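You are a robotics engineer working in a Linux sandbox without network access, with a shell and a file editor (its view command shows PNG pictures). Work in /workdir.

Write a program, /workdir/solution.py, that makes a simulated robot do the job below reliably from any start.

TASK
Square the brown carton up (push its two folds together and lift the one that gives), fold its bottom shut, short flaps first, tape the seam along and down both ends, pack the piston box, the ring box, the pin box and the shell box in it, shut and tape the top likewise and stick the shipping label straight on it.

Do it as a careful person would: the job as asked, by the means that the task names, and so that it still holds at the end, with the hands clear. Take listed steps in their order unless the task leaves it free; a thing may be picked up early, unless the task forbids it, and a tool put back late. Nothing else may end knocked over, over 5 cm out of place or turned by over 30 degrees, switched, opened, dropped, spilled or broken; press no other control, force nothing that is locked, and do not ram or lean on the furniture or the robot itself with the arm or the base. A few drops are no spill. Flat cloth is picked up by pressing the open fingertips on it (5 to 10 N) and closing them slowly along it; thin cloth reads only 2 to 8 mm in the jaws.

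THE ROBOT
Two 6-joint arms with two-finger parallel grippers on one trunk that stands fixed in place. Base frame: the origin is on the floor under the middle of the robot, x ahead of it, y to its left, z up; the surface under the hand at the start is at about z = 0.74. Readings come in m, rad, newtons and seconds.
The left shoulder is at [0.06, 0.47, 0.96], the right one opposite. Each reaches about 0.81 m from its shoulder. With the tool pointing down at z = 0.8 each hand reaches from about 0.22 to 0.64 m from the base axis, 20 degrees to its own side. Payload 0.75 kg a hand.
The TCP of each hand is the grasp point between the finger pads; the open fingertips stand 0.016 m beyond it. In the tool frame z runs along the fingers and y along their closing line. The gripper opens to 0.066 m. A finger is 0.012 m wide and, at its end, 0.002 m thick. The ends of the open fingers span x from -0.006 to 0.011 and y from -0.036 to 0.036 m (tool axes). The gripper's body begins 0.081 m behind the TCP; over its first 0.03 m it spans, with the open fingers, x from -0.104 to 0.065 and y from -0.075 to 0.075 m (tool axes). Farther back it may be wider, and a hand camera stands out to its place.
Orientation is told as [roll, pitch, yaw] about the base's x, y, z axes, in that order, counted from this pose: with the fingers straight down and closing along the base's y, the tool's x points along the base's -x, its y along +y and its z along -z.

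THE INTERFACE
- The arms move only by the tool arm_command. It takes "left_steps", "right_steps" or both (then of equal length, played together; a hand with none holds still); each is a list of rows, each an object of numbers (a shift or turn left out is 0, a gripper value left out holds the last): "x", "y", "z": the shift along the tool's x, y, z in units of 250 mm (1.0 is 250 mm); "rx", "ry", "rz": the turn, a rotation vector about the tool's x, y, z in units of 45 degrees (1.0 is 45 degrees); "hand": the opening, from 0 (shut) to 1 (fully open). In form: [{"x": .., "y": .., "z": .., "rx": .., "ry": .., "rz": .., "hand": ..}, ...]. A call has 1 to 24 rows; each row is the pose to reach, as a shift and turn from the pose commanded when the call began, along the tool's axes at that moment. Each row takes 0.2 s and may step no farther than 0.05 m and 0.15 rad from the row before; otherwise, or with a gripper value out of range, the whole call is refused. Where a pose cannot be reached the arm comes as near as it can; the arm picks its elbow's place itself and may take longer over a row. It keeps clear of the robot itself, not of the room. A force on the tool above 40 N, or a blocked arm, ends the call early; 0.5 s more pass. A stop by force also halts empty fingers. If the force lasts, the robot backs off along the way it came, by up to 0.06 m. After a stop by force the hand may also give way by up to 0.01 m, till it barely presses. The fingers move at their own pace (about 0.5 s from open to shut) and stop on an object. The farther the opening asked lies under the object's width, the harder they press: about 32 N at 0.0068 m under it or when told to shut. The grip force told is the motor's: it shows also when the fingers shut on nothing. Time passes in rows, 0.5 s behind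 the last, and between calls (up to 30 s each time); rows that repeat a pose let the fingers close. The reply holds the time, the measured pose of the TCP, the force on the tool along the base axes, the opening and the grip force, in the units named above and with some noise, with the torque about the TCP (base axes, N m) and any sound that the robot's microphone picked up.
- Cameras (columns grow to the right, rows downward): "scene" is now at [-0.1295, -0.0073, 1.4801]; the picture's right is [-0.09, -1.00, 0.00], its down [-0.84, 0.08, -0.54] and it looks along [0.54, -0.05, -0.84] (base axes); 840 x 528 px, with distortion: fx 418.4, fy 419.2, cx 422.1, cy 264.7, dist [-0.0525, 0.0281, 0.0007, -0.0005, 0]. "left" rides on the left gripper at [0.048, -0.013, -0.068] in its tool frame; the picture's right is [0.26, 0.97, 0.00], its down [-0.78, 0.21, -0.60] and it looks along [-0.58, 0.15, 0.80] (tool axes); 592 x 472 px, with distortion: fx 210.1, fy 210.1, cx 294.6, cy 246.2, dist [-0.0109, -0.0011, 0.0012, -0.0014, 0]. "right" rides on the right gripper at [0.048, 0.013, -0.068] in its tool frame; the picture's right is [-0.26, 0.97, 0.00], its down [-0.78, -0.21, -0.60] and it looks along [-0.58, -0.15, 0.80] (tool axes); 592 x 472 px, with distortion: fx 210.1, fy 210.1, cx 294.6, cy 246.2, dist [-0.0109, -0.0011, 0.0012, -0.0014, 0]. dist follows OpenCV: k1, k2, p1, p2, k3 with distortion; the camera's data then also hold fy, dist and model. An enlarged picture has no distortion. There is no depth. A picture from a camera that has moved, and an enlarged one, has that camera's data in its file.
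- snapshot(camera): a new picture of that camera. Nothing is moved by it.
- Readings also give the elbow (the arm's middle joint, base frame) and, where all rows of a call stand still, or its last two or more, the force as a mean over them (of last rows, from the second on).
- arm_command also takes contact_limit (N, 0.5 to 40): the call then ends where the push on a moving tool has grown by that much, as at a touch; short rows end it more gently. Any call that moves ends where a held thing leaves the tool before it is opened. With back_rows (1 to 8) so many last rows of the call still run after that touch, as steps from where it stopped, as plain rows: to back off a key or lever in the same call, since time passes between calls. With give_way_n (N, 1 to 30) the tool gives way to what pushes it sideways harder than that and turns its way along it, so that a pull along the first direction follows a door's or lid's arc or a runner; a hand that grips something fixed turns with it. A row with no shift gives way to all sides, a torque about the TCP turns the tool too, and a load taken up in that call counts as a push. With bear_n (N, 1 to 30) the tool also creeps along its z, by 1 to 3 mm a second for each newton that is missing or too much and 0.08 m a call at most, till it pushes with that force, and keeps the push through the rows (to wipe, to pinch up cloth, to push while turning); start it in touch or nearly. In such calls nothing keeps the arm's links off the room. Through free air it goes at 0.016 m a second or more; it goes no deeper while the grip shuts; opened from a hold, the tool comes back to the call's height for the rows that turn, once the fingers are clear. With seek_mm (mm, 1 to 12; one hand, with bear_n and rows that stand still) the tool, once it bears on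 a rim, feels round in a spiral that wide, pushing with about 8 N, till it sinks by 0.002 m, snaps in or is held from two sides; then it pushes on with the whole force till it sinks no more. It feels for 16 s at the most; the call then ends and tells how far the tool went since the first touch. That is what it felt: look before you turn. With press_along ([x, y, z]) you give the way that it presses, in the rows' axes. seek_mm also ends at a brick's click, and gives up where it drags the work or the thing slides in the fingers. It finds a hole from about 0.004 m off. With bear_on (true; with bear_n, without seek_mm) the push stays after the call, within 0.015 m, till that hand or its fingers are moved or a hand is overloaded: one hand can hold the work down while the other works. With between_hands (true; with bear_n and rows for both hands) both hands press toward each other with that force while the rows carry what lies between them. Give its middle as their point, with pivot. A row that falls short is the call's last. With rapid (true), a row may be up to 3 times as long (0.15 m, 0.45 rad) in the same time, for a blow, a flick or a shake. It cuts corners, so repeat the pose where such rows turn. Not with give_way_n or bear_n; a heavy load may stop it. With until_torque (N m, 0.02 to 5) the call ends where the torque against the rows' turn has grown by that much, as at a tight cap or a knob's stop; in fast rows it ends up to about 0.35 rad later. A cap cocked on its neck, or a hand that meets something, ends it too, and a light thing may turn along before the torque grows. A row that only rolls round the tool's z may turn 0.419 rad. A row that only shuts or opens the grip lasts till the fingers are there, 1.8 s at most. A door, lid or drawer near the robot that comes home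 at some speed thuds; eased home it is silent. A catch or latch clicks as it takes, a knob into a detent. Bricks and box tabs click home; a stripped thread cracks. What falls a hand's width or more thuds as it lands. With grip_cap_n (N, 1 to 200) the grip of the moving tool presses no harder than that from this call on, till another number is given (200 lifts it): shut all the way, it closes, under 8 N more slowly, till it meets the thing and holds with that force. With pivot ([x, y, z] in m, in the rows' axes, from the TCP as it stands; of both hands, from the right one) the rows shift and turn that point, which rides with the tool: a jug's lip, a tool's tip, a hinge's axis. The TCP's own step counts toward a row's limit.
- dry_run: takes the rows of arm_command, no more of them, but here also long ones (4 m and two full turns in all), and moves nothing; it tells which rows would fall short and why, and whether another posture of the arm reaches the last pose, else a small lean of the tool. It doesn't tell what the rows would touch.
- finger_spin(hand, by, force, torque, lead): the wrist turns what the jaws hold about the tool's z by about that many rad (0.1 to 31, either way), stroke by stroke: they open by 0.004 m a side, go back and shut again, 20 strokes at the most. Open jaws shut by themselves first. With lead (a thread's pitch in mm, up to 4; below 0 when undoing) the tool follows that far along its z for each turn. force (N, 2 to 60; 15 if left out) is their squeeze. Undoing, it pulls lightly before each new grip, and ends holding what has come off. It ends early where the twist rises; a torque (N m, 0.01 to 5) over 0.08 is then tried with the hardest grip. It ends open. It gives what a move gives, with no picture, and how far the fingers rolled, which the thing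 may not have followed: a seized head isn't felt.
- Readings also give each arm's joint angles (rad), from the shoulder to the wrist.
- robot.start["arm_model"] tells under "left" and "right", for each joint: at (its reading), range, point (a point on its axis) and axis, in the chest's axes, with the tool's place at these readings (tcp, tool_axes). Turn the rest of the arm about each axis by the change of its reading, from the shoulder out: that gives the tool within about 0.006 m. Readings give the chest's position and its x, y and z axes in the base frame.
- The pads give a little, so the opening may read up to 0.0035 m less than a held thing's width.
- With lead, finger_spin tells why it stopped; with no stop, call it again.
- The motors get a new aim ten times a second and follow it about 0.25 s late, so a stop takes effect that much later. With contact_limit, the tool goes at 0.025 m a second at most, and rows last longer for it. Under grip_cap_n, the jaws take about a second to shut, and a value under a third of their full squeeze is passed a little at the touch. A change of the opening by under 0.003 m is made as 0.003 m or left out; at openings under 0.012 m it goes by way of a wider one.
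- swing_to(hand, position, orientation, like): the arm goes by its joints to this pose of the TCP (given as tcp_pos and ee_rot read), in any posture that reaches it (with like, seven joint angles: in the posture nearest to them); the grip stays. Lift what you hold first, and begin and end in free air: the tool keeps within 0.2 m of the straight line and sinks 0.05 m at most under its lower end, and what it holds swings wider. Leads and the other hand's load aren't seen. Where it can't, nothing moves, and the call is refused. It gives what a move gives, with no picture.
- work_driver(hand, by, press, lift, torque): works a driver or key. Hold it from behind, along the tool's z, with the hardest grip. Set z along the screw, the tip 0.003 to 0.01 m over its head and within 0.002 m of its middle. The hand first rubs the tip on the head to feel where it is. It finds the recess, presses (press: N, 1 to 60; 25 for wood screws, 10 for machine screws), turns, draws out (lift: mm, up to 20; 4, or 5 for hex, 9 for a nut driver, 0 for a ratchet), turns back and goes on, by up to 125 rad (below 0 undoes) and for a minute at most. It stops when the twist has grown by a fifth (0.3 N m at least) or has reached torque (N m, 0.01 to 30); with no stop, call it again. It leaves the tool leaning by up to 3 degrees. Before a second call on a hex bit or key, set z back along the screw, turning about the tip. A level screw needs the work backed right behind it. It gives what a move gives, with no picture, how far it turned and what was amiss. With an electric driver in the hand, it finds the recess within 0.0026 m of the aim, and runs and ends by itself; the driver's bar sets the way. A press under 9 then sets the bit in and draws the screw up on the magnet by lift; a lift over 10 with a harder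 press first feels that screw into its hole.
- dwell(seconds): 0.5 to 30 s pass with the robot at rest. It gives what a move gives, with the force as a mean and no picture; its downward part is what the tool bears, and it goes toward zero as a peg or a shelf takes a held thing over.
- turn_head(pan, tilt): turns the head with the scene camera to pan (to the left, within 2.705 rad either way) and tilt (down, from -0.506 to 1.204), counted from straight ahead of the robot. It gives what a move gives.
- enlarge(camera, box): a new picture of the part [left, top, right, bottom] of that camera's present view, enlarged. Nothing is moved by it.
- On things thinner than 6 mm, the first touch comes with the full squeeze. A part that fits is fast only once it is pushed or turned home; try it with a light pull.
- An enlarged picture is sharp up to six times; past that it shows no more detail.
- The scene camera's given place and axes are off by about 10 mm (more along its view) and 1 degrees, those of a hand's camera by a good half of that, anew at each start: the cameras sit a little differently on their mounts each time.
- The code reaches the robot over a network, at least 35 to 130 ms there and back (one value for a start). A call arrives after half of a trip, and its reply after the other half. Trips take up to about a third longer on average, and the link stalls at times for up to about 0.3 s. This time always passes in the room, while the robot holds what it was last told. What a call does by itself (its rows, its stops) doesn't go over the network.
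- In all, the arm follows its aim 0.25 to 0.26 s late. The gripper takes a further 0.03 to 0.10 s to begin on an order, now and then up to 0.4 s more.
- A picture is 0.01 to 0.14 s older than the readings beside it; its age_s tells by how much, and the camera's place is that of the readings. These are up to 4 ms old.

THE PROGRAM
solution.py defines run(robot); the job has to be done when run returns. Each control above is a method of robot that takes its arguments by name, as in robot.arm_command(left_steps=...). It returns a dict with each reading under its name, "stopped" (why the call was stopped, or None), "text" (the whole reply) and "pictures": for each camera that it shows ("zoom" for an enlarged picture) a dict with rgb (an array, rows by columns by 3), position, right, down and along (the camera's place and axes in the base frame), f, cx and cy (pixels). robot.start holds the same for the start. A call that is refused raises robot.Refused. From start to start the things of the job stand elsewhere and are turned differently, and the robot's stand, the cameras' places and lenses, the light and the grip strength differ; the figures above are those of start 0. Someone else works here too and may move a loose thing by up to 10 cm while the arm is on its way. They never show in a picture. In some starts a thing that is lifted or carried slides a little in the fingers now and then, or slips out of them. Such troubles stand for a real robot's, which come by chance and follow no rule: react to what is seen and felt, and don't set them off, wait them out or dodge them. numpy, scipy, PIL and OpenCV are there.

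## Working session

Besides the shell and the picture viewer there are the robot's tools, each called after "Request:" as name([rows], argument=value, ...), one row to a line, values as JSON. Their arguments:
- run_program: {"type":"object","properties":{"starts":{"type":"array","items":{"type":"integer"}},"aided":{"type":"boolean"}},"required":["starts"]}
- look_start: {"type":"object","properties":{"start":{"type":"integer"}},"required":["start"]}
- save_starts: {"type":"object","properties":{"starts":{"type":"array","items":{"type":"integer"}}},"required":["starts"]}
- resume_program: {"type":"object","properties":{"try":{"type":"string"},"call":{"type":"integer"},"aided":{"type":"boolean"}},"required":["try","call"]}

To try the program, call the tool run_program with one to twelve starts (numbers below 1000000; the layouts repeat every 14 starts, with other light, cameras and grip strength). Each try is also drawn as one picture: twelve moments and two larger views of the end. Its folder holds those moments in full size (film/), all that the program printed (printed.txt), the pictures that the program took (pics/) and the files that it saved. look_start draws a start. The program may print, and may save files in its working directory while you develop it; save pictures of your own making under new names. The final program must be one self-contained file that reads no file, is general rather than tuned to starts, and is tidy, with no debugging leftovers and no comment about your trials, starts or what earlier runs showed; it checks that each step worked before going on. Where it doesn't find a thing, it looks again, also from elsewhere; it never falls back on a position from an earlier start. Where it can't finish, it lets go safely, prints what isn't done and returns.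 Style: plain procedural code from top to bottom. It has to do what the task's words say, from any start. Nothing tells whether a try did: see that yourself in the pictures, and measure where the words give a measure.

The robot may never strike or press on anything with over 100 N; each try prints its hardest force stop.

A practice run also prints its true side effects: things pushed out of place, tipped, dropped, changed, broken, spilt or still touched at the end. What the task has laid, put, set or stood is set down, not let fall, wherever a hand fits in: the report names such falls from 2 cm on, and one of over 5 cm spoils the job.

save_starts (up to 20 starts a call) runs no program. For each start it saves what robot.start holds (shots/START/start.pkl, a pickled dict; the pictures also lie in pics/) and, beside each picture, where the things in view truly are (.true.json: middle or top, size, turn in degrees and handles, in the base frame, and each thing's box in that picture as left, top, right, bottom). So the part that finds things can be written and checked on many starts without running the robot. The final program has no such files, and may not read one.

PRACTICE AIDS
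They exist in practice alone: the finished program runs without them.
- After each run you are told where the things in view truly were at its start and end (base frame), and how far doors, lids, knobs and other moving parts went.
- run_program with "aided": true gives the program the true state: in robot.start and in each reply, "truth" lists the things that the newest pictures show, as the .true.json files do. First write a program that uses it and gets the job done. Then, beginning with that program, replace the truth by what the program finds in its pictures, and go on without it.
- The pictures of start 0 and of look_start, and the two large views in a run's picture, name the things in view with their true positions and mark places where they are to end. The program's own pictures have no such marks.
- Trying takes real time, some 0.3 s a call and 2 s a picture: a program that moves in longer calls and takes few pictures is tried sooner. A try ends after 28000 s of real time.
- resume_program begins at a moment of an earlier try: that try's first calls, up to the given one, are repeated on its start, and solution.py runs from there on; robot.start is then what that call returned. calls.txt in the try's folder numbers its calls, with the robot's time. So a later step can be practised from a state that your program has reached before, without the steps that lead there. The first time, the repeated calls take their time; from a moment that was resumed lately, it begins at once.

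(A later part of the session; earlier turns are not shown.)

```bash
cd /workdir && cat src/d_steps.py
```

```text
# ---------------------------------------------------------------- planning the bench

ROLLS = (0, 180)
SKEWS = (0, 20, 35, 48, 56)


def obstacles(*without):
    return [solid for name, solids in S['things'].items() if name not in without for solid in solids]


def corners(solid):
    return apply(solid[0], list(itertools.product(*[(-half, 0, half) for half in solid[1]])))


def gap_between(solid, others):
    return min([1.0] + [min(distance_to(corners(solid), other), distance_to(corners(other), solid)) for other in others])


def flat_solid(F):
    return F @ pose((WIDTH / 2, 0, 0)), vec((LENGTH + WIDTH) / 2, LONG_WALL / 2 + FLAP, 0.012)


def standing_solid(C, H):
    return raised(C, H / 2), vec(END, WIDTH / 2 + CARD, H / 2)


def best_path(hand, paths, width=OPEN, solids=None):
    solids = obstacles() if solids is None else solids
    return choose(paths, lambda path: margin(hand, path, width, solids))


def holding_paths(keys):
    return {hand: best_path(hand, [carry_path(hand, keys, roll) for roll in ROLLS]) for hand in HANDS}


def seam_margin(C, H, start, skew, solids):
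    path = long_flap_path('left', C, H, start, skew, 0) + [presser(C, y, H, skew) for y in (-0.016, 0.05)]
    return margin('left', path, 0, solids)


def strength_margin(guns, hold):
    """How easily the right shoulder bears the tape gun at these poses."""
    postures = [solve('right', G @ hold, 1) for G in guns]
    if any(q is None for q in postures):
        return -1.0
    load = (GUN_MASS, apply(inv(hold), GUN_CENTRE))
    return (SHOULDER_STRENGTH + min(weight_torques('right', q, load)[:, 1].sum() for q in postures)) / 0.7


def taping_margins(C):
    """How comfortably each thing can be done that shuts and tapes a carton at C, from below 0 to 1."""
    solids = obstacles(*BOXES)
    yield (min(on_mat(p) for p in corners(standing_solid(C, 0))) + 0.05) / 0.03
    yield gap_between((C @ pose((0.21, 0, 0.1)), vec(0.11, 0.026, 0.1)), S['things']['feeder']) / 0.025
    yield gap_between(standing_solid(C, ON_FLAPS), solids) / 0.06
    for H, start in ((ON_FLAPS, -15), (ON_BOTTOM, -80)):
        course = [rolling_gun(shifted(C, (0, 0.008, 0)), *step[:4]) for leg in tape_course(H) for step in leg]
        yield strength_margin([course[0], course[-4]], gun_hold(48))
        for droop in (56, 44):
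            yield margin('right', [G @ gun_hold(droop) for G in course], 0.02, S['things']['feeder'])
        yield max(seam_margin(shifted(C, (0, -0.008, 0)), H, start, skew, solids) for skew in SKEWS[:-1])
        for hand in HANDS:
            yield max(margin(hand, carry_path(hand, sliding(C, C, H)[:1], roll), OPEN, solids) for roll in ROLLS)


def taping_margin(C):
    least = 1.0
    for value in taping_margins(C):
        least = min(least, value)
        if least <= 0:
            break
    return least


def see_gun():
    G = search('tape gun', find_gun)
    S['things']['gun'] = gun_solids(G)
    return G


def see_label():
    L = search('shipping label', find_label)
    S['things']['feeder'] = feeder_solids(L)
    return L


def survey():
    S['gun home'] = see_gun()
    see_label()
    for name in BOXES:
        see_box(name)


def taping_place():
    places = [spot(x, y, yaw) for x in np.arange(0.32, 0.42, 0.015) for y in np.arange(-0.21, 0, 0.015)
              for yaw in range(-31, -59, -3)]
    places.sort(key=lambda C: abs(C[0, 3] - 0.36) + abs(C[1, 3] + 0.15) + abs(heading(C[:3, 0]) + 46) / 300)
    return choose(places, taping_margin)


def plan_bench(F):
    """Choose where the carton is opened, where it is turned and packed, and where it is taped."""
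    front = 0.5 - on_mat((0.5, -0.1))
    S['taping'] = taping_place()
    S['packing'] = spot(max(0.38, front + 0.1), 0.02, -90)
    places = [spot(x, y, -90) for x in max(0.38, front + 0.115) + vec(0, 0.025) for y in (0.02, -0.02, 0.06, 0.1, 0.14)]
    places.sort(key=lambda A: abs(A[1, 3] - 0.02) + 0.3 * np.linalg.norm(A[:2, 3] - F[:2, 3]))
    S['opening'] = choose(places, lambda A: min(
        gap_between(flat_solid(A), obstacles(*BOXES)) / 0.04,
        clearance(opening_paths(A)['right'], OPEN, obstacles(*BOXES)) / 0.012, 1.0))


def work_zones(F):
    """Where no box may stand while the carton is handled."""
    sweep = [flat_solid(blend(F, S['opening'], t)) for t in np.linspace(0, 1, 5)]
    return [(T, half + 0.025) for T, half in sweep] + [
        (S['opening'] @ pose((0.05, 0, 0)), vec(0.33, 0.06, 0.1)), (S['packing'], vec(0.14, 0.17, 0.1)),
        (S['packing'], vec(0.33, 0.05, 0.1)), (S['taping'] @ pose((0.09, 0, 0)), vec(0.26, 0.14, 0.1))]


# ---------------------------------------------------------------- steps that are common

def settle(hand, T):
    """Come to a pose in spite of the joints' friction. Returns the shift that the aim needed."""
    for _ in range(3):
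        miss = T[:3, 3] - measured(hand)[:3, 3]
        if np.linalg.norm(miss) > 0.002:
            move({hand: shifted(S['aim'][hand], np.clip(miss, -0.01, 0.01))}, 0.05)
    return S['aim'][hand][:3, 3] - T[:3, 3]


def advance(goals, speed, grips=None, **options):
    stopped = move(goals, speed, grips, **options)
    if stopped:
        raise Trouble('the arms were stopped: %s' % stopped)


def pushing(hand, T, force):
    return pressing(hand, T, force, apply(T, (0, 0, TIP)))


def opening_of(hand):
    return S['now'][hand + '_opening']


def moved(A, B, distance=0.004, degrees=3):
    return np.linalg.norm(A[:2, 3] - B[:2, 3]) > distance or abs(wrap(heading(A[:3, 0]) - heading(B[:3, 0]), 180)) > degrees


def way_out(hand):
    """Back along the fingers and up, as far as the arm can follow."""
    T = measured(hand)
    back, rise = shifted(T, -0.025 * T[:3, 2]), np.clip(TABLE + 0.27 - T[2, 3], 0.04, 0.2)
    for path in ([back, raised(back, rise)], [back, raised(back, rise / 2)], [raised(T, rise / 2)], [back]):
        q, room = best_posture(hand, [T] + path)
        if room > -0.02 and q[4] * S['q'][hand][4] > 0:
            return path
    return [T]


def withdraw():
    """Lift the hands clear of whatever they are at, put back what they hold and park them."""
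    ways = {hand: way_out(hand) for hand in HANDS if not parked(hand)}
    if ways:
        move(ways, 0.08)
    if S['held']:
        S['held'][1](*S['held'][2:])
    S['load'] = dict.fromkeys(HANDS, NO_LOAD)
    park()


def persist(step, *args):
    """Do a step, and do it again from a fresh look if it did not work."""
    for attempt in range(4):
        try:
            if attempt:
                withdraw()
            return step(*args)
        except Trouble as trouble:
            print('%s: %s' % (step.__name__.replace('_', ' '), trouble))
    raise Trouble('%s failed four times' % step.__name__.replace('_', ' '))


def lose(hand, name):
    S['load'][hand], S['held'] = NO_LOAD, None
    S['dropped'].add(name)
    raise Trouble('the %s slipped out' % name)


# ---------------------------------------------------------------- boxes

def box_hold(half, tilt, turn):
    """A tool pose in a box's frame, near its top and tilted about the closing line."""
    tips = max(half[2] - max(0.014, 0.7 * half[2]), 0.004 + 0.009 * abs(sin(tilt)) - half[2])
    return pose((0, 0, tips + TIP * cos(tilt)), rot('z', turn) @ rot('y', tilt) @ DOWN) @ pose((-0.004, 0, 0))


def box_holds(half, tilts):
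    """Holds of a box from its four sides, each with the width between the jaws."""
    return [(box_hold(half, tilt, turn), 2 * half[int(turn % 180 == 0)]) for tilt in tilts for turn in (0, 90, 180, 270)]


def aloft(hand, T):
    """A pose over T and higher than the carton, leaning toward the shoulder if it is far from that."""
    way = (T[:3, 3] - shoulder(hand)) * (1, 1, 0)
    lean = np.interp(np.linalg.norm(way), (0.4, 0.6), (0, 25)) * max(0, -T[2, 2]) ** 4
    return pose((*T[:2, 3], TABLE + 0.25), rot(np.cross(way, (0, 0, 1)), lean) @ T[:3, :3])


def backed(T, distance):
    """The pose drawn back along the fingers and a little upward."""
    return shifted(T, distance * unit(vec(0, 0, 0.3) - T[:3, 2]))


def from_above(hand, T):
    return [aloft(hand, backed(T, 0.1)), backed(T, 0.1), T]


def see_box(name):
    S['things'][name] = [search(name, find_box, name)]
    return S['things'][name][0]


def sighted(hand, name, B, half):
    """The pose of the box that was at B, as the hand's camera sees it now."""
    view = look(hand)
    seen = box_from_above(view, (B, half))
    if seen is None:
        seen, size = fit_box(view, name, B[:3, 3], 0.03) or (None, None)
        if seen is None or abs(size[2] - half[2]) > 0.001:
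            raise Trouble('the %s is no longer where it was' % name)
    turn = wrap(heading(seen[:3, 0]) - heading(B[:3, 0]), 90 if abs(half[0] - half[1]) < 0.001 else 180)
    if abs(turn) > 20 or np.linalg.norm(seen[:3, 3] - B[:3, 3]) > 0.03:
        raise Trouble('the %s was moved' % name)
    return pose(seen[:3, 3], rot('z', turn) @ B[:3, :3])


def pick_box(hand, name, hold, width):
    """Look at the box from just above, grip it and lift it."""
    B, half = S['things'][name][0]
    goto({hand: from_above(hand, B @ hold)}, {hand: OPEN})
    for distance in (0.1, 0.045):
        advance({hand: backed(B @ hold, distance)}, 0.15)
        B = sighted(hand, name, B, half)
    path, above = from_above(hand, B @ hold), backed(B @ hold, 0.045)
    advance({hand: above}, 0.06)
    advance({hand: shifted(path[-1], settle(hand, above))}, 0.05)
    settle(hand, path[-1])
    squeeze({hand: 0})
    if abs(opening_of(hand) + 0.0015 - width) > 0.004:
        squeeze({hand: OPEN})
        raise Trouble('the grip missed the %s' % name)
    S['load'][hand] = (0.1, np.zeros(3))
    S['held'] = (hand, put_box, hand, name, path, width)
    advance({hand: path[-2::-1]}, 0.12)


def put_box(hand, name, path, width):
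    """Carry the held box to the path's first pose, lower it along the rest until it rests, let go and rise."""
    def check_held():
        if opening_of(hand) < width - 0.006:
            lose(hand, name)

    check_held()
    goto({hand: path})
    check_held()
    above = raised(path[-1], 0.02)
    advance({hand: path[1:-1] + [raised(path[-1], 0.06)]}, 0.08)
    check_held()
    if all(move({hand: above}, 0.025, contact_limit=15) for _ in range(2)):
        print('the %s rests on something' % name)
    else:
        move({hand: shifted(path[-1], settle(hand, above))}, 0.025, contact_limit=15)
    S['load'][hand], S['held'] = NO_LOAD, None
    squeeze({hand: width + 0.007})
    advance({hand: [raised(S['aim'][hand], 0.03)] + path[-2:0:-1]}, 0.08)


def left_reach(point):
    return np.linalg.norm(point[:2] - shoulder('left')[:2])


def free_spots(name, zones, taken):
    """Places for a box, the best first: out of the work zones and near the left hand, else merely vacant."""
    others = obstacles(name)
    spots = []
    for x, y in itertools.product(np.arange(0.27, 0.66, 0.02), np.arange(-0.1, 0.6, 0.02)):
        point = vec(x, y, TABLE)
        if on_mat(point) > 0.045 and min(distance_to([point], solid) for solid in others + taken) > 0.06:
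            aside = min([1.0] + [distance_to([point], zone) for zone in zones]) > 0.045 and left_reach(point) < 0.67
            spots.append((np.hypot(x - 0.38, y - 0.38) + (0 if aside else 1), x, y))
    return [place[1:] for place in sorted(spots)]


def shifting_plan(name, zones, taken):
    """A hand, a hold, its width and a pose that bring the box to the best spot that can be reached."""
    B, half = S['things'][name][0]
    solids, spots, best = obstacles(name), free_spots(name, zones, taken), None
    for hand in HANDS:
        for hold, width in box_holds(half, (0, 15, -15, 30, -30, 45, -45, 57, -57)):
            if margin(hand, from_above(hand, B @ hold), OPEN, solids) > 0.4:
                for rank, (x, y) in enumerate(spots[:None if best is None else best[0]]):
                    lean = heading(vec(x, y, 0) - shoulder(hand)) - heading(hold[:3, 2] + 0.01 * hold[:3, 0])
                    targets = [spot(x, y, lean + turn, half[2]) for turn in (0, 45, -45)]
                    targets = [T for T in targets if solve(hand, raised(T @ hold, 0.1), 1) is not None
                               and margin(hand, from_above(hand, T @ hold), OPEN, solids) > 0.6]
                    if targets:
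                        best = (rank, hand, hold, width, targets[0])
                        break
    if best is None:
        raise Trouble('no hand can fetch the %s' % name)
    return best[1:]


def shift_box(name, zones, taken):
    see_box(name)
    hand, hold, width, target = shifting_plan(name, zones, taken)
    pick_box(hand, name, hold, width)
    path = from_above(hand, target @ hold)
    put_box(hand, name, path, width)
    advance({hand: path[0]}, 0.15)
    park(hand)
    see_box(name)


def in_the_way(name, zones):
    solid = S['things'][name][0]
    return gap_between(solid, zones) < 0 or left_reach(solid[0][:3, 3]) > 0.68


def clear_bench():
    """Move the boxes out of the work zones, to where the left hand can take them later."""
    survey()
    F = see_flat()
    plan_bench(F)
    zones = work_zones(F)
    for _ in range(10):
        names = [name for name in BOXES if in_the_way(name, zones)]
        if not names:
            return
        nearest = min(names, key=lambda name: left_reach(S['things'][name][0][0][:3, 3]))
        persist(shift_box, nearest, zones, [flat_solid(F)])
    raise Trouble('there is no room for the boxes')


# ---------------------------------------------------------------- erecting the carton

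UPRIGHT, SPREAD, SHUT = (0, 0, 0, 0), (-60, 0, -60, 0), (90, 90, 90, 90)
FLAP_STATES = (UPRIGHT, SPREAD, SHUT, (0, 95, 0, 95), (-60, 95, -60, 95), (45, 95, 45, 95))


def see_flat():
    return spot(*search('flat carton', find_flat))


def check_place(finder, where):
    """With the hands about to touch the carton, make sure that it is still where it was seen."""
    now = finder(look())
    if now is not None and moved(spot(*now[:3]), where, 0.008, 4):
        raise Trouble('the carton was moved')


def place_flat():
    """Draw the flat carton to where it is opened."""
    for _ in range(5):
        F = see_flat()
        if not moved(F, S['opening'], 0.02, 6) and F[1, 0] < 0:
            return
        goal = blend(F, S['opening'], min(1.0, 1.0 / np.linalg.norm(turn_between(F, S['opening']))))
        paths = {hand: best_path(hand, [dragging_path(hand, F, goal, tilt, roll) for tilt in (0, 12, 25) for roll in (90, 0, 180)], 0)
                 for hand in HANDS}
        goto(paths, dict.fromkeys(HANDS, 0))
        check_place(find_flat, F)
        advance({hand: raised(paths[hand][1], 0.01) for hand in HANDS}, 0.1)
        advance({hand: [pushing(hand, T, vec(0, 0, -6)) for T in paths[hand][1:-1]] for hand in HANDS}, 0.06)
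        advance({hand: paths[hand][-1] for hand in HANDS}, 0.1)
        park()
    raise Trouble('the flat carton does not follow the fingers')


def square_up():
    """Push the folds together, raise the one that gives and bend the tube past square so that it stays open."""
    place_flat()
    F = see_flat()
    paths = opening_paths(F)
    goto(paths, {'left': 0, 'right': OPEN})
    check_place(find_flat, F)
    advance({hand: raised(paths[hand][1], 0.02) for hand in HANDS}, 0.1)
    advance({hand: raised(paths[hand][1], -0.004) for hand in HANDS}, 0.04)
    for hand in HANDS:
        level = measured(hand)[2, 3] - paths[hand][1][2, 3]
        paths[hand] = [raised(T, level) for T in paths[hand]]
        for k, push in enumerate((0, 0, 8, 18, 20, 22, 22, 12, 8, 6, 4, 3, 2) if hand == 'left' else (0, 0, 8, 18, 20, 22, 22)):
            paths[hand][k] = pushing(hand, paths[hand][k], -SIDE[hand] * push * F[:3, 0] - (0, 0, 2))
    advance({hand: paths[hand][2:7] for hand in HANDS}, 0.03)
    advance({hand: paths[hand][7:17] for hand in HANDS}, 0.06)
    advance({hand: paths[hand][17:] for hand in HANDS}, 0.12)
    park()
    if search('opened carton', find_lying)[3] < 68:
        raise Trouble('the carton did not stay open')


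def carry(paths, force):
    """Hold the carton between the hands with this force along their paths."""
    held = {hand: [] for hand in HANDS}
    for left, right in zip(paths['left'][2:-2], paths['right'][2:-2]):
        for hand, T in zip(HANDS, (left, right)):
            held[hand].append(pushing(hand, T, -SIDE[hand] * force * unit(right[:3, 3] - left[:3, 3])))
    advance({hand: paths[hand][1] for hand in HANDS}, 0.1)
    advance({hand: held[hand][0] for hand in HANDS}, 0.04)
    advance({hand: held[hand][1:-1] for hand in HANDS}, 0.07, turn=0.4)
    advance({hand: [held[hand][-1], paths[hand][-2]] for hand in HANDS}, 0.04)
    advance({hand: paths[hand][-1] for hand in HANDS}, 0.1)
    park()


def stand_up():
    """Tip the lying tube up on its top flaps, so that its bottom faces upward."""
    S.update(rim=ON_FLAPS, flaps=UPRIGHT, carton=S['packing'])
    if find_lying(look()) is not None or not stands(ON_FLAPS, UPRIGHT):
        x, y, yaw, shear = search('opened carton', find_lying)
        A = spot(x, y, yaw) @ pose((WIDTH / 2 * cos(shear), 0, 0))
        paths = holding_paths(standing_up(A, S['packing']))
        goto(paths, dict.fromkeys(HANDS, 0.06))
        check_place(find_lying, spot(x, y, yaw))
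        carry(paths, 5)
        if find_lying(look()) is not None:
            raise Trouble('the carton still lies')
        see_standing()


def stands(H, flaps):
    return find_standing(look(), H, S['carton'], [flaps]) is not None


def see_standing():
    """The frame of the standing carton, turned by half a turn if need be so that x points to the right."""
    C, angles, S['shear'] = (find_standing(look(), S['rim'], S['carton'], [S['flaps']])
                             or search('standing carton', find_standing, S['rim'], S['carton'], FLAP_STATES))
    if C[:2, 0] @ (0.4, -1) < 0:
        C, angles = C @ pose(R=rot('z', 180)), np.roll(angles, 2)
    S['carton'], S['long flaps'] = C, angles[[0, 2]]
    return C


def check_standing():
    """With the hands about to touch the carton, make sure that it still stands where it was seen."""
    now = find_standing(look(), S['rim'], S['carton'], [S['flaps']])
    if now is not None and moved(now[0], S['carton'], 0.008, 4):
        raise Trouble('the carton was moved')


def slide(goal):
    """Slide the standing carton to a place between both hands."""
    for _ in range(3):
        C = see_standing()
        if not moved(C, goal, 0.015, 4) and abs(S['shear'] - 90) < 5:
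            return C
        paths = holding_paths(sliding(C, goal, S['rim']))
        goto(paths, dict.fromkeys(HANDS, 0.06))
        check_standing()
        carry(paths, 5 if S['rim'] == ON_FLAPS else 11)
        S['carton'] = goal
    raise Trouble('the carton does not come to its place')


def fold_short_flaps():
    """Lay both short flaps over and pinch each against its wall, so that it stays down."""
    C = see_standing()
    if moved(C, S['packing'], 0.04, 12) or abs(S['shear'] - 90) > 8:
        C = slide(S['packing'])
    paths = {hand: best_path(hand, [short_flap_path(hand, C, S['rim'], roll) for roll in ROLLS]) for hand in HANDS}
    goto(paths, dict.fromkeys(HANDS, OPEN))
    check_standing()
    advance({hand: paths[hand][1:] for hand in HANDS}, 0.06)
    squeeze(dict.fromkeys(HANDS, 0.014))
    call('dwell', seconds=2)
    pinched = all(opening_of(hand) < 0.02 for hand in HANDS)
    squeeze(dict.fromkeys(HANDS, OPEN))
    advance({hand: [paths[hand][-2], raised(paths[hand][-2], 0.12)] for hand in HANDS}, 0.06)
    park()
    S['flaps'] = (S['flaps'][0], 95, S['flaps'][2], 95)
    if not pinched:
        raise Trouble('a short flap was not pinched')
```

```bash
cd /workdir && cat src/f_pack.py src/g_label.py src/h_run.py; cat dev/hooks.py dev/x.sh dev/e0.py dev/ed.py; cat dev/off.py
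```

```text
# ---------------------------------------------------------------- turning over and packing

# Each box's place on the carton's floor, the side that the hand's back is turned to, its tilt and its lean.
SLOTS = {'piston box': (0.0, -0.041, -1, -3, 0), 'ring box': (0.038, 0.037, 1, -7, -10),
         'pin box': (-0.03, 0.007, 1, 0, 5), 'shell box': (-0.025, 0.048, 1, -11, 2)}


def bottom_is_up():
    return seam_share(see_standing(), ON_FLAPS) > 0.5


def turn_over():
    """Roll the carton over between the hands, so that it stands on its taped bottom."""
    if bottom_is_up():
        S.update(rim=ON_FLAPS, flaps=SHUT)
        C = slide(S['packing'])
        options = [{hand: carry_path(hand, turning_over(C, S['packing'], way), roll) for hand, roll in zip(HANDS, rolls)}
                   for way in (1, -1) for rolls in itertools.product(ROLLS, ROLLS)]
        paths = choose(options, lambda paths: min(margin(hand, paths[hand], OPEN, obstacles()) for hand in HANDS))
        goto(paths, dict.fromkeys(HANDS, 0.06))
        check_standing()
        S.update(rim=ON_BOTTOM, flaps=UPRIGHT)
        carry(paths, 5)
        if bottom_is_up():
            raise Trouble('the carton did not turn over')


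def spread_long_flaps():
    """Bend the long flaps outward to make room for the hand."""
    C = see_standing()
    if moved(C, S['packing'], 0.025, 8):
        C = slide(S['packing'])
    options = [{hand: spreading_path(hand, C, ON_BOTTOM, side * SIDE[hand], roll) for hand, roll in zip(HANDS, rolls)}
               for side in (1, -1) for rolls in itertools.product(ROLLS, ROLLS)]
    paths = choose(options, lambda paths: min(margin(hand, paths[hand], 0, obstacles()) for hand in HANDS))
    goto(paths, dict.fromkeys(HANDS, 0))
    check_standing()
    advance({hand: paths[hand][1] for hand in HANDS}, 0.06)
    advance({hand: paths[hand][2:] for hand in HANDS}, 0.06)
    call('dwell', seconds=3)
    advance({hand: [paths[hand][-3], raised(paths[hand][-4], 0.08)] for hand in HANDS}, 0.08)
    park()
    S['flaps'] = SPREAD
    see_standing()
    if max(S['long flaps']) > -40:
        raise Trouble('a long flap did not stay open')


def slot_path(name, C, half):
    """The left hand's way down to the box's place, with the fingers along the carton."""
    x, y, side, tilt, lean = SLOTS[name]
    height = 2 * CARD + 0.003 + half[2] + max(half[:2]) * abs(sin(lean))
    T = C @ pose((x, y, height), rot('y', lean) @ rot('z', 90 * side)) @ box_hold(half, tilt, 0)
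    inner = shifted(T, C[:3, :3] @ (-0.3 * x, -0.2 * y, 0))
    return [aloft('left', inner), raised(inner, 0.12), raised(inner, 0.085), T]


def packing_hold(name, solids):
    """A hold across the box's longest side that suits its place in the carton, or None."""
    B, half = S['things'][name][0]
    holds = [(hold, width) for hold, width in box_holds(half, [SLOTS[name][3]]) if width > 2 * max(half[:2]) - 0.001]
    scores = [margin('left', from_above('left', B @ hold), OPEN, solids) for hold, _ in holds]
    return holds[np.argmax(scores)] if max(scores) > 0.3 else None


def shows_inside(view, name, C):
    """Whether the picture shows the box's colour within the carton."""
    floor, mouth = (drawn(view, [block(raised(C, z), (-0.095, -0.068, 0), (0.095, 0.068, 0.001))]) for z in (0.03, ON_BOTTOM))
    return (view[BOXES[name][0]] & floor & mouth).sum() > 30


def lies_inside(name, C):
    """Look into the carton from above with the left hand."""
    path = slot_path('pin box', C, vec(*BOXES['pin box'][1]) / 2)[:2]
    goto({'left': path}, {'left': OPEN})
    advance({'left': path[1]}, 0.1)
    inside = shows_inside(look('left'), name, C)
    advance({'left': path[0]}, 0.15)
    park()
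    return inside


def pack_box(name):
    C = see_standing()
    if name in S['dropped'] and lies_inside(name, C):
        del S['things'][name]
        return
    if moved(C, S['packing'], 0.03, 10):
        C = slide(S['packing'])
    carton = (raised(C, ON_FLAPS / 2), vec(END, WIDTH / 2 + FLAP, ON_FLAPS / 2))
    see_box(name)
    if packing_hold(name, obstacles(name) + [carton]) is None:
        shift_box(name, [(carton[0], carton[1] + 0.05)], [carton])
    hold = packing_hold(name, obstacles(name) + [carton])
    if hold is None:
        raise Trouble('the left hand cannot take the %s' % name)
    path = slot_path(name, C, S['things'][name][0][1])
    pick_box('left', name, *hold)
    check_standing()
    put_box('left', name, path, hold[1])
    if not shows_inside(look('left'), name, C):
        lose('left', name)
    advance({'left': path[0]}, 0.15)
    park()
    del S['things'][name]


# ---------------------------------------------------------------- the label

BITE, LABEL_JAWS = 0.014, 0.028


def label_hold(tilt, skew, roll):
    """The tool in the label's frame: one finger over its overhanging end and one under it."""
    R = rot('y', tilt) @ rot('z', skew) @ axes((1, 0, 0), y=(0, 0, 1)) @ rot('z', roll)
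    return tip_at(vec(BITE - LABEL_SIZE[0] / 2, 0, 0), R)


def drawing_path(L, hold):
    """Down before the feeder, in to the label's end, and back and up with it."""
    return [L @ shifted(hold, (x, 0, z)) for x, z in (
        (-0.05, 0.12), (-0.04, 0.002), (0, 0.002), (-0.03, 0.01), (-0.07, 0.035), (-0.09, 0.14))]


def label_place(C):
    """Where the label belongs: along the farther top flap, with its x toward the left hand."""
    return C @ pose((0, 0.033, ON_BOTTOM + CARD), rot('z', 180))


def laying_path(C, hold):
    """The hanging end of the label touches down first; the hand then sinks and draws back so that it lies flat."""
    return [label_place(C) @ shifted(hold, (x, 0, z)) for x, z in (
        (0.013, 0.13), (0.013, 0.066), (0.013, 0.047), (0.006, 0.032), (0.002, 0.02), (0.001, 0.012))]


def smoother(C, x, z, roll):
    """The left fingertips over the label's middle line."""
    return label_place(C) @ tip_at(vec(x, 0, z + 0.003), rot('y', 40) @ rot('z', roll) @ DOWN)


def take_label():
    """Pinch the end of the label that stands out of the feeder and draw it off."""
    C, L = slide(S['packing']), see_label()
    solids = obstacles() + [standing_solid(C, ON_BOTTOM)]
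    options = [(tilt, skew, roll) for tilt in (15, 25, 35, 45) for skew in (0, 20, -20, 35, -35) for roll in ROLLS]
    tilt, skew, roll = choose(options, lambda option: min(
        margin('right', drawing_path(L, label_hold(*option)), LABEL_JAWS, solids),
        2 * margin('right', laying_path(C, label_hold(15, *option[1:])), 0, solids)))
    path = drawing_path(L, label_hold(tilt, skew, roll))
    goto({'right': path}, {'right': LABEL_JAWS})
    now = find_label(look())
    if now is not None and moved(now, L, 0.008, 5):
        raise Trouble('the label was moved')
    advance({'right': path[1]}, 0.08)
    advance({'right': shifted(path[2], settle('right', path[1]))}, 0.04)
    settle('right', path[2])
    squeeze({'right': 0})
    S['label hold'] = label_hold(15, skew, roll)
    advance({'right': path[3:]}, 0.06)


def dab(C, places, roll):
    """Press the label down at each of these places along it, and keep pressing at the last."""
    for x in places:
        advance({'left': [raised(measured('left'), 0.008), smoother(C, x, 0.01, roll), smoother(C, x, 0.002, roll),
                          pushing('left', smoother(C, x, 0, roll), vec(0, 0, -5))]}, 0.05)


def lay_label():
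    """See how the label hangs in the jaws, lay it on the carton and press it down while the jaws let go."""
    if S['label hold'] is None:
        take_label()
    C, hold = see_standing(), S['label hold']
    roll = choose(ROLLS, lambda roll: margin('left', [smoother(C, x, 0, roll) for x in (0.05, -0.05)], 0))
    goto({'right': laying_path(C, hold)})
    check_standing()
    advance({'right': laying_path(C, hold)[1]}, 0.06)
    L = measured('right') @ inv(hold)
    seen = fit_label(look_closely(look(), L[:3, 3], 0.11), L, 30)
    if seen is None:
        S['label hold'] = None
        raise Trouble('the label is not in the hand')
    hold = inv(seen[0]) @ measured('right')
    path = laying_path(C, hold)
    advance({'right': path[1]}, 0.03)
    shift = settle('right', path[1])
    advance({'right': [shifted(T, shift) for T in path[2:]]}, 0.03)
    goto({'left': [smoother(C, x, z, roll) for x, z in ((0.048, 0.06), (0.048, 0), (-0.048, 0))]}, {'left': 0})
    dab(C, (0.048, 0.029, 0.01), roll)
    squeeze({'right': 0.012})
    S['label hold'] = None
    move({'right': [label_place(C) @ shifted(hold, (x, 0, z)) for x, z in ((-0.012, 0.012), (-0.035, 0.014), (-0.07, 0.06))]}, 0.03)
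    park('right')
    dab(C, (-0.01, -0.029, -0.048), roll)
    advance({'left': smoother(C, -0.048, 0.06, roll)}, 0.06)
    park()


def check_label():
    place = label_place(see_standing())
    seen = fit_label(look_closely(look(), place[:3, 3], 0.11), place, 0)
    if seen is None or moved(seen[0], place, 0.02, 5) or abs(seen[1]) > 6:
        raise Trouble('the label does not lie flat and straight on the carton')


# ---------------------------------------------------------------- the job

STEPS = [('find the carton', calibrate), ('make room', clear_bench), ('square the carton up', square_up),
         ('stand it on its top', stand_up), ('shut and tape the bottom', shut_and_tape),
         ('put the tape gun down', tidy_gun), ('turn the carton over', turn_over), ('open its top', spread_long_flaps),
         *[('pack the ' + name, pack_box, name) for name in BOXES],
         ('shut and tape the top', shut_and_tape), ('put the tape gun back', tidy_gun),
         ('stick the label on', lay_label), ('check the label', check_label)]


def let_go():
    """Put back what the hands hold; what cannot be put back is lowered until it rests."""
    try:
        persist(withdraw)
    except Trouble:
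        pass
    hand = S['held'][0] if S['held'] else 'right'
    if S['held'] or S['label hold'] is not None:
        T = measured(hand)
        move({hand: raised(T, TABLE + 0.02 - T[2, 3])}, 0.025, contact_limit=12)
        squeeze({hand: OPEN})
        S['held'] = None
        withdraw()


def run(robot):
    steps = list(STEPS)
    wake(robot)
    try:
        while steps:
            persist(*steps[0][1:])
            steps.pop(0)
        print('The carton is packed, taped and labelled.')
    except Trouble:
        print('Not done: %s.' % ', '.join(step[0] for step in steps))
        try:
            let_go()
        except Trouble as trouble:
            print('Letting go: %s' % trouble)


# ======== development hooks
import pickle, os, sys, time
np.set_printoptions(precision=3, suppress=True, linewidth=200)
DEV = {'n': 0, 'truth': {}, 'seen': [], 'pics': 0}
KNOWN = {'clock', 'chest position', 'chest axes', 'head pan, tilt'} | {h + '_' + k for h in HANDS for k in ('tcp_pos', 'ee_rot', 'wrist_force', 'wrist_torque', 'opening', 'grasp_force', 'joint angles', 'elbow')}
_call = call
def call(name, **args):
    r = _call(name, **args); DEV['n'] += 1
    if 'truth' in r:
        DEV['seen'] = [t['name'] for t in r['truth']]; DEV['truth'].update({t['name']: t for t in r['truth']})
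    with open('log.pkl', 'ab') as f:
        pickle.dump((DEV['n'], name, args, {k: v for k, v in r.items() if k != 'pictures'}, {k: S[k] for k in ('aim', 'q', 'offset', 'mount', 'load')}), f)
    who = next((f.name for f in __import__('traceback').extract_stack()[-2::-1] if f.name not in ('play', 'move', 'swing', 'goto', 'squeeze', 'advance', 'park', 'call')), '')
    if r.get('stopped'): print('  #%d %s STOPPED: %s' % (DEV['n'], who, r['stopped'][:90]))
    extra = [l for l in r['text'].split('\n') if l.split(':')[0] not in KNOWN and 'allow a turn' not in l and l != 'taken' and 'of its own' not in l and not l.startswith('stop') and 'mean force' not in l]
    if extra: (note if who == 'roll' and 'heard' in extra[0] else print)('  #%d %s: %s' % (DEV['n'], who, ' | '.join(extra)[:230]))
    return r
def mark(tag=''):
    keep = {k: ({a: b for a, b in v.items() if a != 'pictures'} if k == 'now' else v) for k, v in S.items() if k != 'robot'}
    pickle.dump((keep, DEV), open('state_%d.pkl' % DEV['n'], 'wb')); print('MARK', DEV['n'], tag, 't=%.0f' % S['now']['clock'])
def resume(robot, run, n):
    s, d = pickle.load(open('/workdir/runs/%s/state_%d.pkl' % (run, n), 'rb')); S['adrift']=set(); S.update(s); DEV.update(d); S['robot'] = robot
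    if 'clock' in robot.start: S['now'] = robot.start
def show(*hands, tag=''):
    for hand in hands or HANDS:
        M = measured(hand); A = S['aim'][hand]; r = S['now']
        print('#%d %s %s' % (DEV['n'], tag, hand[0]), M[:3, 3], 'lag', np.round((A[:3, 3] - M[:3, 3]) * 1000).astype(int), np.round(np.degrees(M[:3, :3] @ turn_between(M, A))).astype(int), 'F', np.round(r[hand + '_wrist_force']).astype(int), 'o %.1f' % (r[hand + '_opening'] * 1000), 'BRANCH' if np.abs(joints(hand) - S['q'][hand]).max() > 0.5 else '')
def angles(tag=''):
    out = ['%s=%.0f' % (''.join(w[0] for w in n.split()[2:]), DEV['truth'][n]['now']) for n in DEV['seen'] if abs(DEV['truth'][n].get('now', 0)) > 1.5]
    c = DEV['truth'].get('brown carton', {})
    print('#%d %s' % (DEV['n'], tag), ' '.join(sorted(out)), c.get('centre'), c.get('yaw'), c.get('tilt'))
def snap(point=None, radius=0.2, tag=''):
    look() if point is None else look_closely(S.get('head') or look(), np.array(point, float), radius); angles(tag)
def xyz(T): return '(%.3f %.3f %.0f)'%(T[0,3],T[1,3],heading(T[:3,0]))
from scipy.optimize import least_squares
def carton_true():
    t = DEV['truth']['brown carton']; return t
def true_gun(prior):
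    t = DEV['truth']['red tape gun']
    def res(v):
        G = prior @ nudge(v); y = np.radians(t['yaw'])
        return np.r_[(G[:3, 3] - t['handles'][0]) / 3e-4, (apply(G, (0.0934, 0.017, 0)) - t['centre']) / 3e-4,
                     (np.degrees(np.arccos(G[2, 2])) - t.get('tilt', 0)) / 0.3, (G[1, 0] * np.cos(y) - G[0, 0] * np.sin(y)) / 0.004, v[3:] / 0.1]
    return prior @ nudge(least_squares(res, np.zeros(6)).x)
def gun_report(tag=''):
    if 'red tape gun' not in DEV['seen']: return print('#%d %s (gun unseen)' % (DEV['n'], tag))
    B = gun_in_hand(); G = true_gun(B); g = inv(S['carton']) @ G; b = inv(S['carton']) @ B; h = inv(G) @ measured('right'); t = DEV['truth'].get('brown carton', {})
    print('#%d %s roller' % (DEV['n'], tag), np.round(apply(g, ROLLER) * 1000).astype(int), 'believed', np.round(apply(b, ROLLER) * 1000).astype(int), 'phi %.0f side %.0f twist %.0f droop %.0f' % (np.degrees(np.arctan2(g[2, 0], g[0, 0])) % 360, np.degrees(np.arcsin(g[1, 0])), np.degrees(np.arcsin(g[1, 1])), np.degrees(np.arctan2(h[0, 2], -h[2, 2]))), t.get('centre'), t.get('yaw'))
def boxes():
    for n in BOXES:
        t = DEV['truth'].get(n)
        if t: print('   ', n, np.round(apply(inv(S['carton']), t['centre']) * 1000).astype(int), 'yaw %.0f tilt %s' % (wrap(t['yaw'] - heading(S['carton'][:3, 0]), 180), t.get('tilt')), '' if n in DEV['seen'] else '(old)')
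def mark(tag=''):
    keep = {k: ({a: b for a, b in v.items() if a != 'pictures'} if k == 'now' else v) for k, v in S.items() if k != 'robot'}
    if keep.get('held'): keep['held'] = (keep['held'][0], keep['held'][1].__name__, *keep['held'][2:])
    pickle.dump((keep, DEV), open('state_%d.pkl' % DEV['n'], 'wb')); note('MARK', DEV['n'], tag, 't=%.0f' % S['now']['clock'])
def note(*a):
    with open('notes.txt', 'a') as f: _print(*a, file=f)
_print = print
def print(*a):
    note(*a)
    if not DEV.get('quiet'): _print('#%d' % DEV['n'] if a and not str(a[0]).lstrip().startswith('#') else '', *a)
def quietly(f, *a):
    DEV['quiet'] = True
    try: f(*a)
    finally: DEV['quiet'] = False
def resume(robot, run, n):
    s, d = pickle.load(open('/workdir/runs/%s/state_%d.pkl' % (run, n), 'rb')); S.update(s); DEV.update(d); S['robot'] = robot
    if S.get('held'): S['held'] = (S['held'][0], globals()[S['held'][1]], *S['held'][2:])
    if 'clock' in robot.start: S['now'] = robot.start
def go_on(run, n, first, last=99):
    """make run() continue a try at step `first`"""
    global wake
    wake = lambda robot: resume(robot, run, n)
    STEPS[:] = STEPS[first:last]
_persist = persist
ALL = [s[1:] for s in STEPS]
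def persist(step, *args):
    top = any(s[1] is step for s in STEPS)
    if top: mark(step.__name__ + ' ' + ' '.join(map(str, args)))
    r = _persist(step, *args)
    if top and step.__name__ in ('square_up', 'stand_up', 'shut_and_tape', 'turn_over', 'spread_long_flaps') and DEV['truth']: quietly(angles, '=')
    if top and step.__name__ == 'clear_bench': note('plan', xyz(S['opening']), xyz(S['packing']), xyz(S['taping']))
    if top and args == ('shell box',) and DEV['truth']: quietly(boxes)
    return r
_roll = roll
def roll(C, leg, speed=0.04):
    h = _roll(C, leg, speed)
    if len(leg) > 3 and DEV['truth']: quietly(gun_report, 'leg')
    return h
#!/bin/bash
# x.sh exp.py : solution.py = src + hooks + experiment
cd /workdir; cat src/*.py dev/hooks.py "$@" > solution.py; python3 -m py_compile solution.py
def sub(f, a, b, n=1):
    s=open(f).read(); assert s.count(a)>=1, (f,a); 
    if n==1: assert s.count(a)==1,(f,a,s.count(a))
    open(f,'w').write(s.replace(a,b))
def between(f,a,b,new):
    s=open(f).read(); i=s.index(a); j=s.index(b,i) if b else len(s); open(f,'w').write(s[:i]+new+s[j:])
A,B,C,D,E,F,G,R=['/workdir/src/%s.py'%n for n in 'a_motion b_vision c_paths d_steps e_tape f_pack g_label h_run'.split()]
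import sys,glob,time,pickle,os; sys.path.insert(0,'/workdir/dev')
import cam
from PIL import Image
for f in sorted(glob.glob('/workdir/src/*.py')): exec(compile(open(f).read(),f,'exec'))
np.set_printoptions(precision=3, suppress=True, linewidth=200)
S['mat tint']={}
def state(run,n=None):
    f=sorted(glob.glob(f'/workdir/runs/{run}/state_*.pkl'),key=lambda f:int(f.split('_')[-1][:-4]))[0] if n is None else f'/workdir/runs/{run}/state_{n}.pkl'
    s,d=pickle.load(open(f,'rb')); S.update(s); return d
def pics(run,kind): return sorted(glob.glob(f'/workdir/runs/{run}/pics/*_{kind}.png'),key=lambda f:int(os.path.basename(f).split('_')[0]))
def view_of(f,camera='scene'):
    p=cam.load(f); v=digest(p,camera); v['rgb']=p['rgb']; return v
def overlay(v,parts,col=(255,0,255),im=None):
    im=v['rgb'].copy() if im is None else im
    for part in parts: cv2.polylines(im,[cv2.convexHull(np.clip(pixels(v,part),-5000,5000).round().astype(np.int32))],True,col,1)
    return im
def classes(v):
    im=np.full(v['rgb'].shape,128,np.uint8)
    for k,c in dict(mat=(60,110,100),dark=(0,0,0),white=(255,255,255),brown=(170,120,70),orange=(255,128,0),yellow=(255,255,0),red=(255,0,0),blue=(0,0,255),green=(0,255,0)).items(): im[v[k]]=c
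    return im
def save(tiles,cols,name='m1.png',scale=1):
    h=max(t.shape[0] for t in tiles); w=max(t.shape[1] for t in tiles); out=np.zeros((h*((len(tiles)+cols-1)//cols),w*cols,3),np.uint8)
    for i,t in enumerate(tiles): out[i//cols*h:i//cols*h+t.shape[0],i%cols*w:i%cols*w+t.shape[1]]=t
    Image.fromarray(cv2.resize(out,None,fx=scale,fy=scale,interpolation=cv2.INTER_AREA if scale<1 else cv2.INTER_NEAREST)).save('/workdir/'+name)
def pic_at(run,n):
    """the picture file that call n took"""
    L=cam.log(run); kind=lambda e:'zoom' if e[1]=='enlarge' else e[2]['camera'] if e[1]=='snapshot' else None
    k=kind(L[n]); lines=open(f'/workdir/runs/{run}/calls.txt').read().split('\n'); first=min(L)
    if k=='zoom': return pics(run,'zoom')[sum(1 for m in L if m<n and L[m][1]=='enlarge')]
    pose0=None
    for f in pics(run,k):
        p=cam.load(f)
    return None
def zooms(run):
    L=cam.log(run); return dict(zip([n for n in sorted(L) if L[n][1]=='enlarge'],pics(run,'zoom')))
def truth_at(L,n,name):
    for m in range(n,0,-1):
        for t in L[m][3].get('truth',[]) if m in L else []:
            if t['name']==name: return t
_LOGS={}
def log_of(run):
    if run not in _LOGS: _LOGS.clear(); _LOGS[run]=cam.log(run)
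    return _LOGS[run]
def pic(run,n):
    L=log_of(run); calls=[m for m in sorted(L) if L[m][1] in ('snapshot','enlarge')]
    return [f for f in pics(run,'*') if not os.path.basename(f).startswith('000')][-len(calls):][calls.index(n)]
def view_at(run,n):
    L=log_of(run); _,name,args,r,st=L[n]; S.update(st); S['now']=cam.reading(L,n)
    return view_of(pic(run,n),args['camera'])
```

```bash
cd /workdir && ls runs | tail -20; for s in 10 13 11 17 12; do echo "== $s"; cat runs/058_start$s/notes.txt | cut -c1-200 | grep -v "leg roller\|roll: " | tail -32; done
```

```text
056_start0
056_start3
056_start5
056_start6
057_start0
057_start1
057_start2
057_start3
057_start4
057_start5
057_start7
057_start8
058_start10
058_start11
058_start12
058_start13
058_start15
058_start17
058_start22
058_start9
== 10
MARK 5 calibrate  t=5
MARK 73 clear_bench  t=139
shift box: the grip missed the shell box
plan (0.405 0.060 -90) (0.380 0.020 -90) (0.365 -0.150 -46)
MARK 151 square_up  t=246
#179 =  [0.411, 0.068, 0.742] -89.0 0
MARK 179 stand_up  t=300
#197 =  [0.308, 0.021, 0.866] -90.0 90
MARK 197 shut_and_tape  t=323
  #205 fold_short_flaps STOPPED: stopped in row 3 (left hand): the held thing left the tool; the commanded pose is now the 
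#287 = bbf=91 bw=92 fbf=90 lbf=96 lw=88 rbf=97 rw=88 [0.309, -0.203, 0.866] -44.0 90
MARK 287 tidy_gun  t=511
MARK 290 turn_over  t=511
#323 =  [0.46, 0.021, 0.792] -91.0 90
MARK 323 spread_long_flaps  t=563
#335 =  [0.46, 0.021, 0.792] -90.0 90
MARK 335 pack_box piston box t=584
MARK 364 pack_box ring box t=625
MARK 395 pack_box pin box t=664
MARK 423 pack_box shell box t=698
    piston box [  1 -42  30] yaw -90 tilt 0 
    ring box [40 37 18] yaw -1 tilt 1 
    pin box [-29   9  19] yaw -1 tilt 0 
    shell box [-24  47  21] yaw -1 tilt 7 
MARK 452 shut_and_tape  t=737
  #460 fold_short_flaps STOPPED: stopped in row 2 (right hand): the held thing left the tool; the commanded pose is now the
shut and tape: the right arm cannot reach
shut and tape: the right arm cannot reach
shut and tape: the right arm cannot reach
shut and tape: the carton was moved
Not done: shut and tape the top, put the tape gun back, stick the label on, check the label.
== 13
MARK 5 calibrate  t=6
MARK 70 clear_bench  t=136
plan (0.405 0.100 -90) (0.380 0.020 -90) (0.350 -0.150 -49)
MARK 138 square_up  t=247
#155 = bw=96 [0.422, 0.089, 0.742] -91.0 0
MARK 155 stand_up  t=280
#173 =  [0.308, 0.019, 0.866] -91.0 90
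MARK 173 shut_and_tape  t=303
  #181 fold_short_flaps STOPPED: stopped in row 2 (left hand): the held thing left the tool; the commanded pose is now the 
shut and tape: the right arm cannot reach
shut and tape: the right arm cannot reach
shut and tape: the right arm cannot reach
shut and tape: the right arm cannot reach
Not done: shut and tape the bottom, put the tape gun down, turn the carton over, open its top, pack the piston box, pack the ring box, pack the pin box, pack the shell box, shut and tape the top, put 
== 11
MARK 5 calibrate  t=6
MARK 75 clear_bench  t=150
plan (0.394 0.100 -90) (0.380 0.020 -90) (0.380 -0.135 -46)
MARK 119 square_up  t=205
#146 = bw=96 [0.405, 0.112, 0.742] -89.0 0
MARK 146 stand_up  t=254
#164 =  [0.307, 0.02, 0.866] -93.0 90
MARK 164 shut_and_tape  t=277
shut and tape: the tape gun is not in sight
shut and tape: the tape gun is not in sight
shut and tape: the tape gun is not in sight
shut and tape: the tape gun is not in sight
Not done: shut and tape the bottom, put the tape gun down, turn the carton over, open its top, pack the piston box, pack the ring box, pack the pin box, pack the shell box, shut and tape the top, put 
== 17
MARK 5 calibrate  t=5
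MARK 73 clear_bench  t=148
plan (0.380 0.020 -90) (0.380 0.020 -90) (0.365 -0.150 -46)
MARK 207 square_up  t=346
#234 =  [0.389, 0.018, 0.742] -91.0 0
MARK 234 stand_up  t=397
#252 =  [0.304, 0.016, 0.866] -91.0 90
MARK 252 shut_and_tape  t=419
  #260 fold_short_flaps STOPPED: stopped in row 1 (left hand): the held thing left the tool; the commanded pose is now the 
#342 = bbf=91 bw=92 fbf=91 lbf=100 lw=88 rbf=96 rw=88 [0.302, -0.209, 0.866] -44.0 90
MARK 342 tidy_gun  t=606
MARK 345 turn_over  t=606
#377 =  [0.455, 0.016, 0.792] -92.0 90
MARK 377 spread_long_flaps  t=654
#390 =  [0.453, 0.019, 0.792] -90.0 90
MARK 390 pack_box piston box t=679
MARK 419 pack_box ring box t=722
MARK 448 pack_box pin box t=759
MARK 475 pack_box shell box t=796
    piston box [  4 -43  30] yaw -1 tilt 0 
    ring box [45 33 19] yaw -89 tilt 1 
    pin box [-25   5  19] yaw -1 tilt 7 
    shell box [-19  46  21] yaw -1 tilt 7 
MARK 500 shut_and_tape  t=829
  #508 fold_short_flaps STOPPED: stopped in row 1 (right hand): the held thing left the tool; the commanded pose is now the
shut and tape: the tape gun is no longer where it was
shut and tape: the carton was moved
shut and tape: the carton was moved
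shut and tape: the carton was moved
Not done: shut and tape the top, put the tape gun back, stick the label on, check the label.
== 12
plan (0.405 0.140 -90) (0.380 0.020 -90) (0.350 -0.120 -43)
MARK 163 square_up  t=296
#190 = bw=98 [0.423, 0.145, 0.742] -88.0 0
MARK 190 stand_up  t=346
#208 =  [0.304, 0.023, 0.866] -91.0 90
MARK 208 shut_and_tape  t=368
  #216 fold_short_flaps STOPPED: stopped in row 1 (right hand): the held thing left the tool; the commanded pose is now the
#295 = bbf=90 bw=92 fbf=90 ftf=2 lbf=94 lw=88 rbf=94 rw=88 [0.302, -0.176, 0.866] -39.0 90
MARK 295 tidy_gun  t=548
MARK 297 turn_over  t=548
#330 =  [0.456, 0.024, 0.792] -92.0 90
MARK 330 spread_long_flaps  t=600
#343 =  [0.452, 0.029, 0.792] -90.0 90
MARK 343 pack_box piston box t=625
MARK 371 pack_box ring box t=667
MARK 397 pack_box pin box t=704
MARK 423 pack_box shell box t=740
    piston box [ -5 -36  32] yaw -89 tilt 4 
    ring box [35 40 17] yaw 0 tilt 0 
    pin box [-33   9  19] yaw 1 tilt 7 
    shell box [-29  49  20] yaw 0 tilt 7 
MARK 449 shut_and_tape  t=773
shut and tape: the tape does not run all along the seam and down both ends
#604 = btf=90 bw=93 ftf=90 ltf=97 rtf=95 rw=87 [0.402, -0.06, 0.792] -44.0 90
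MARK 604 tidy_gun  t=1091
MARK 606 lay_label  t=1091
  #628 take_label STOPPED: stopped in row 8 (right hand): the held thing left the tool; the commanded pose is now the
lay label: the arms were stopped: stopped in row 8 (right hand): the held thing left the tool; the commanded pose is now the measured one
lay label: the label is not in the hand
lay label: the label is not in the hand
lay label: the label is not in the hand
Not done: stick the label on, check the label.
```

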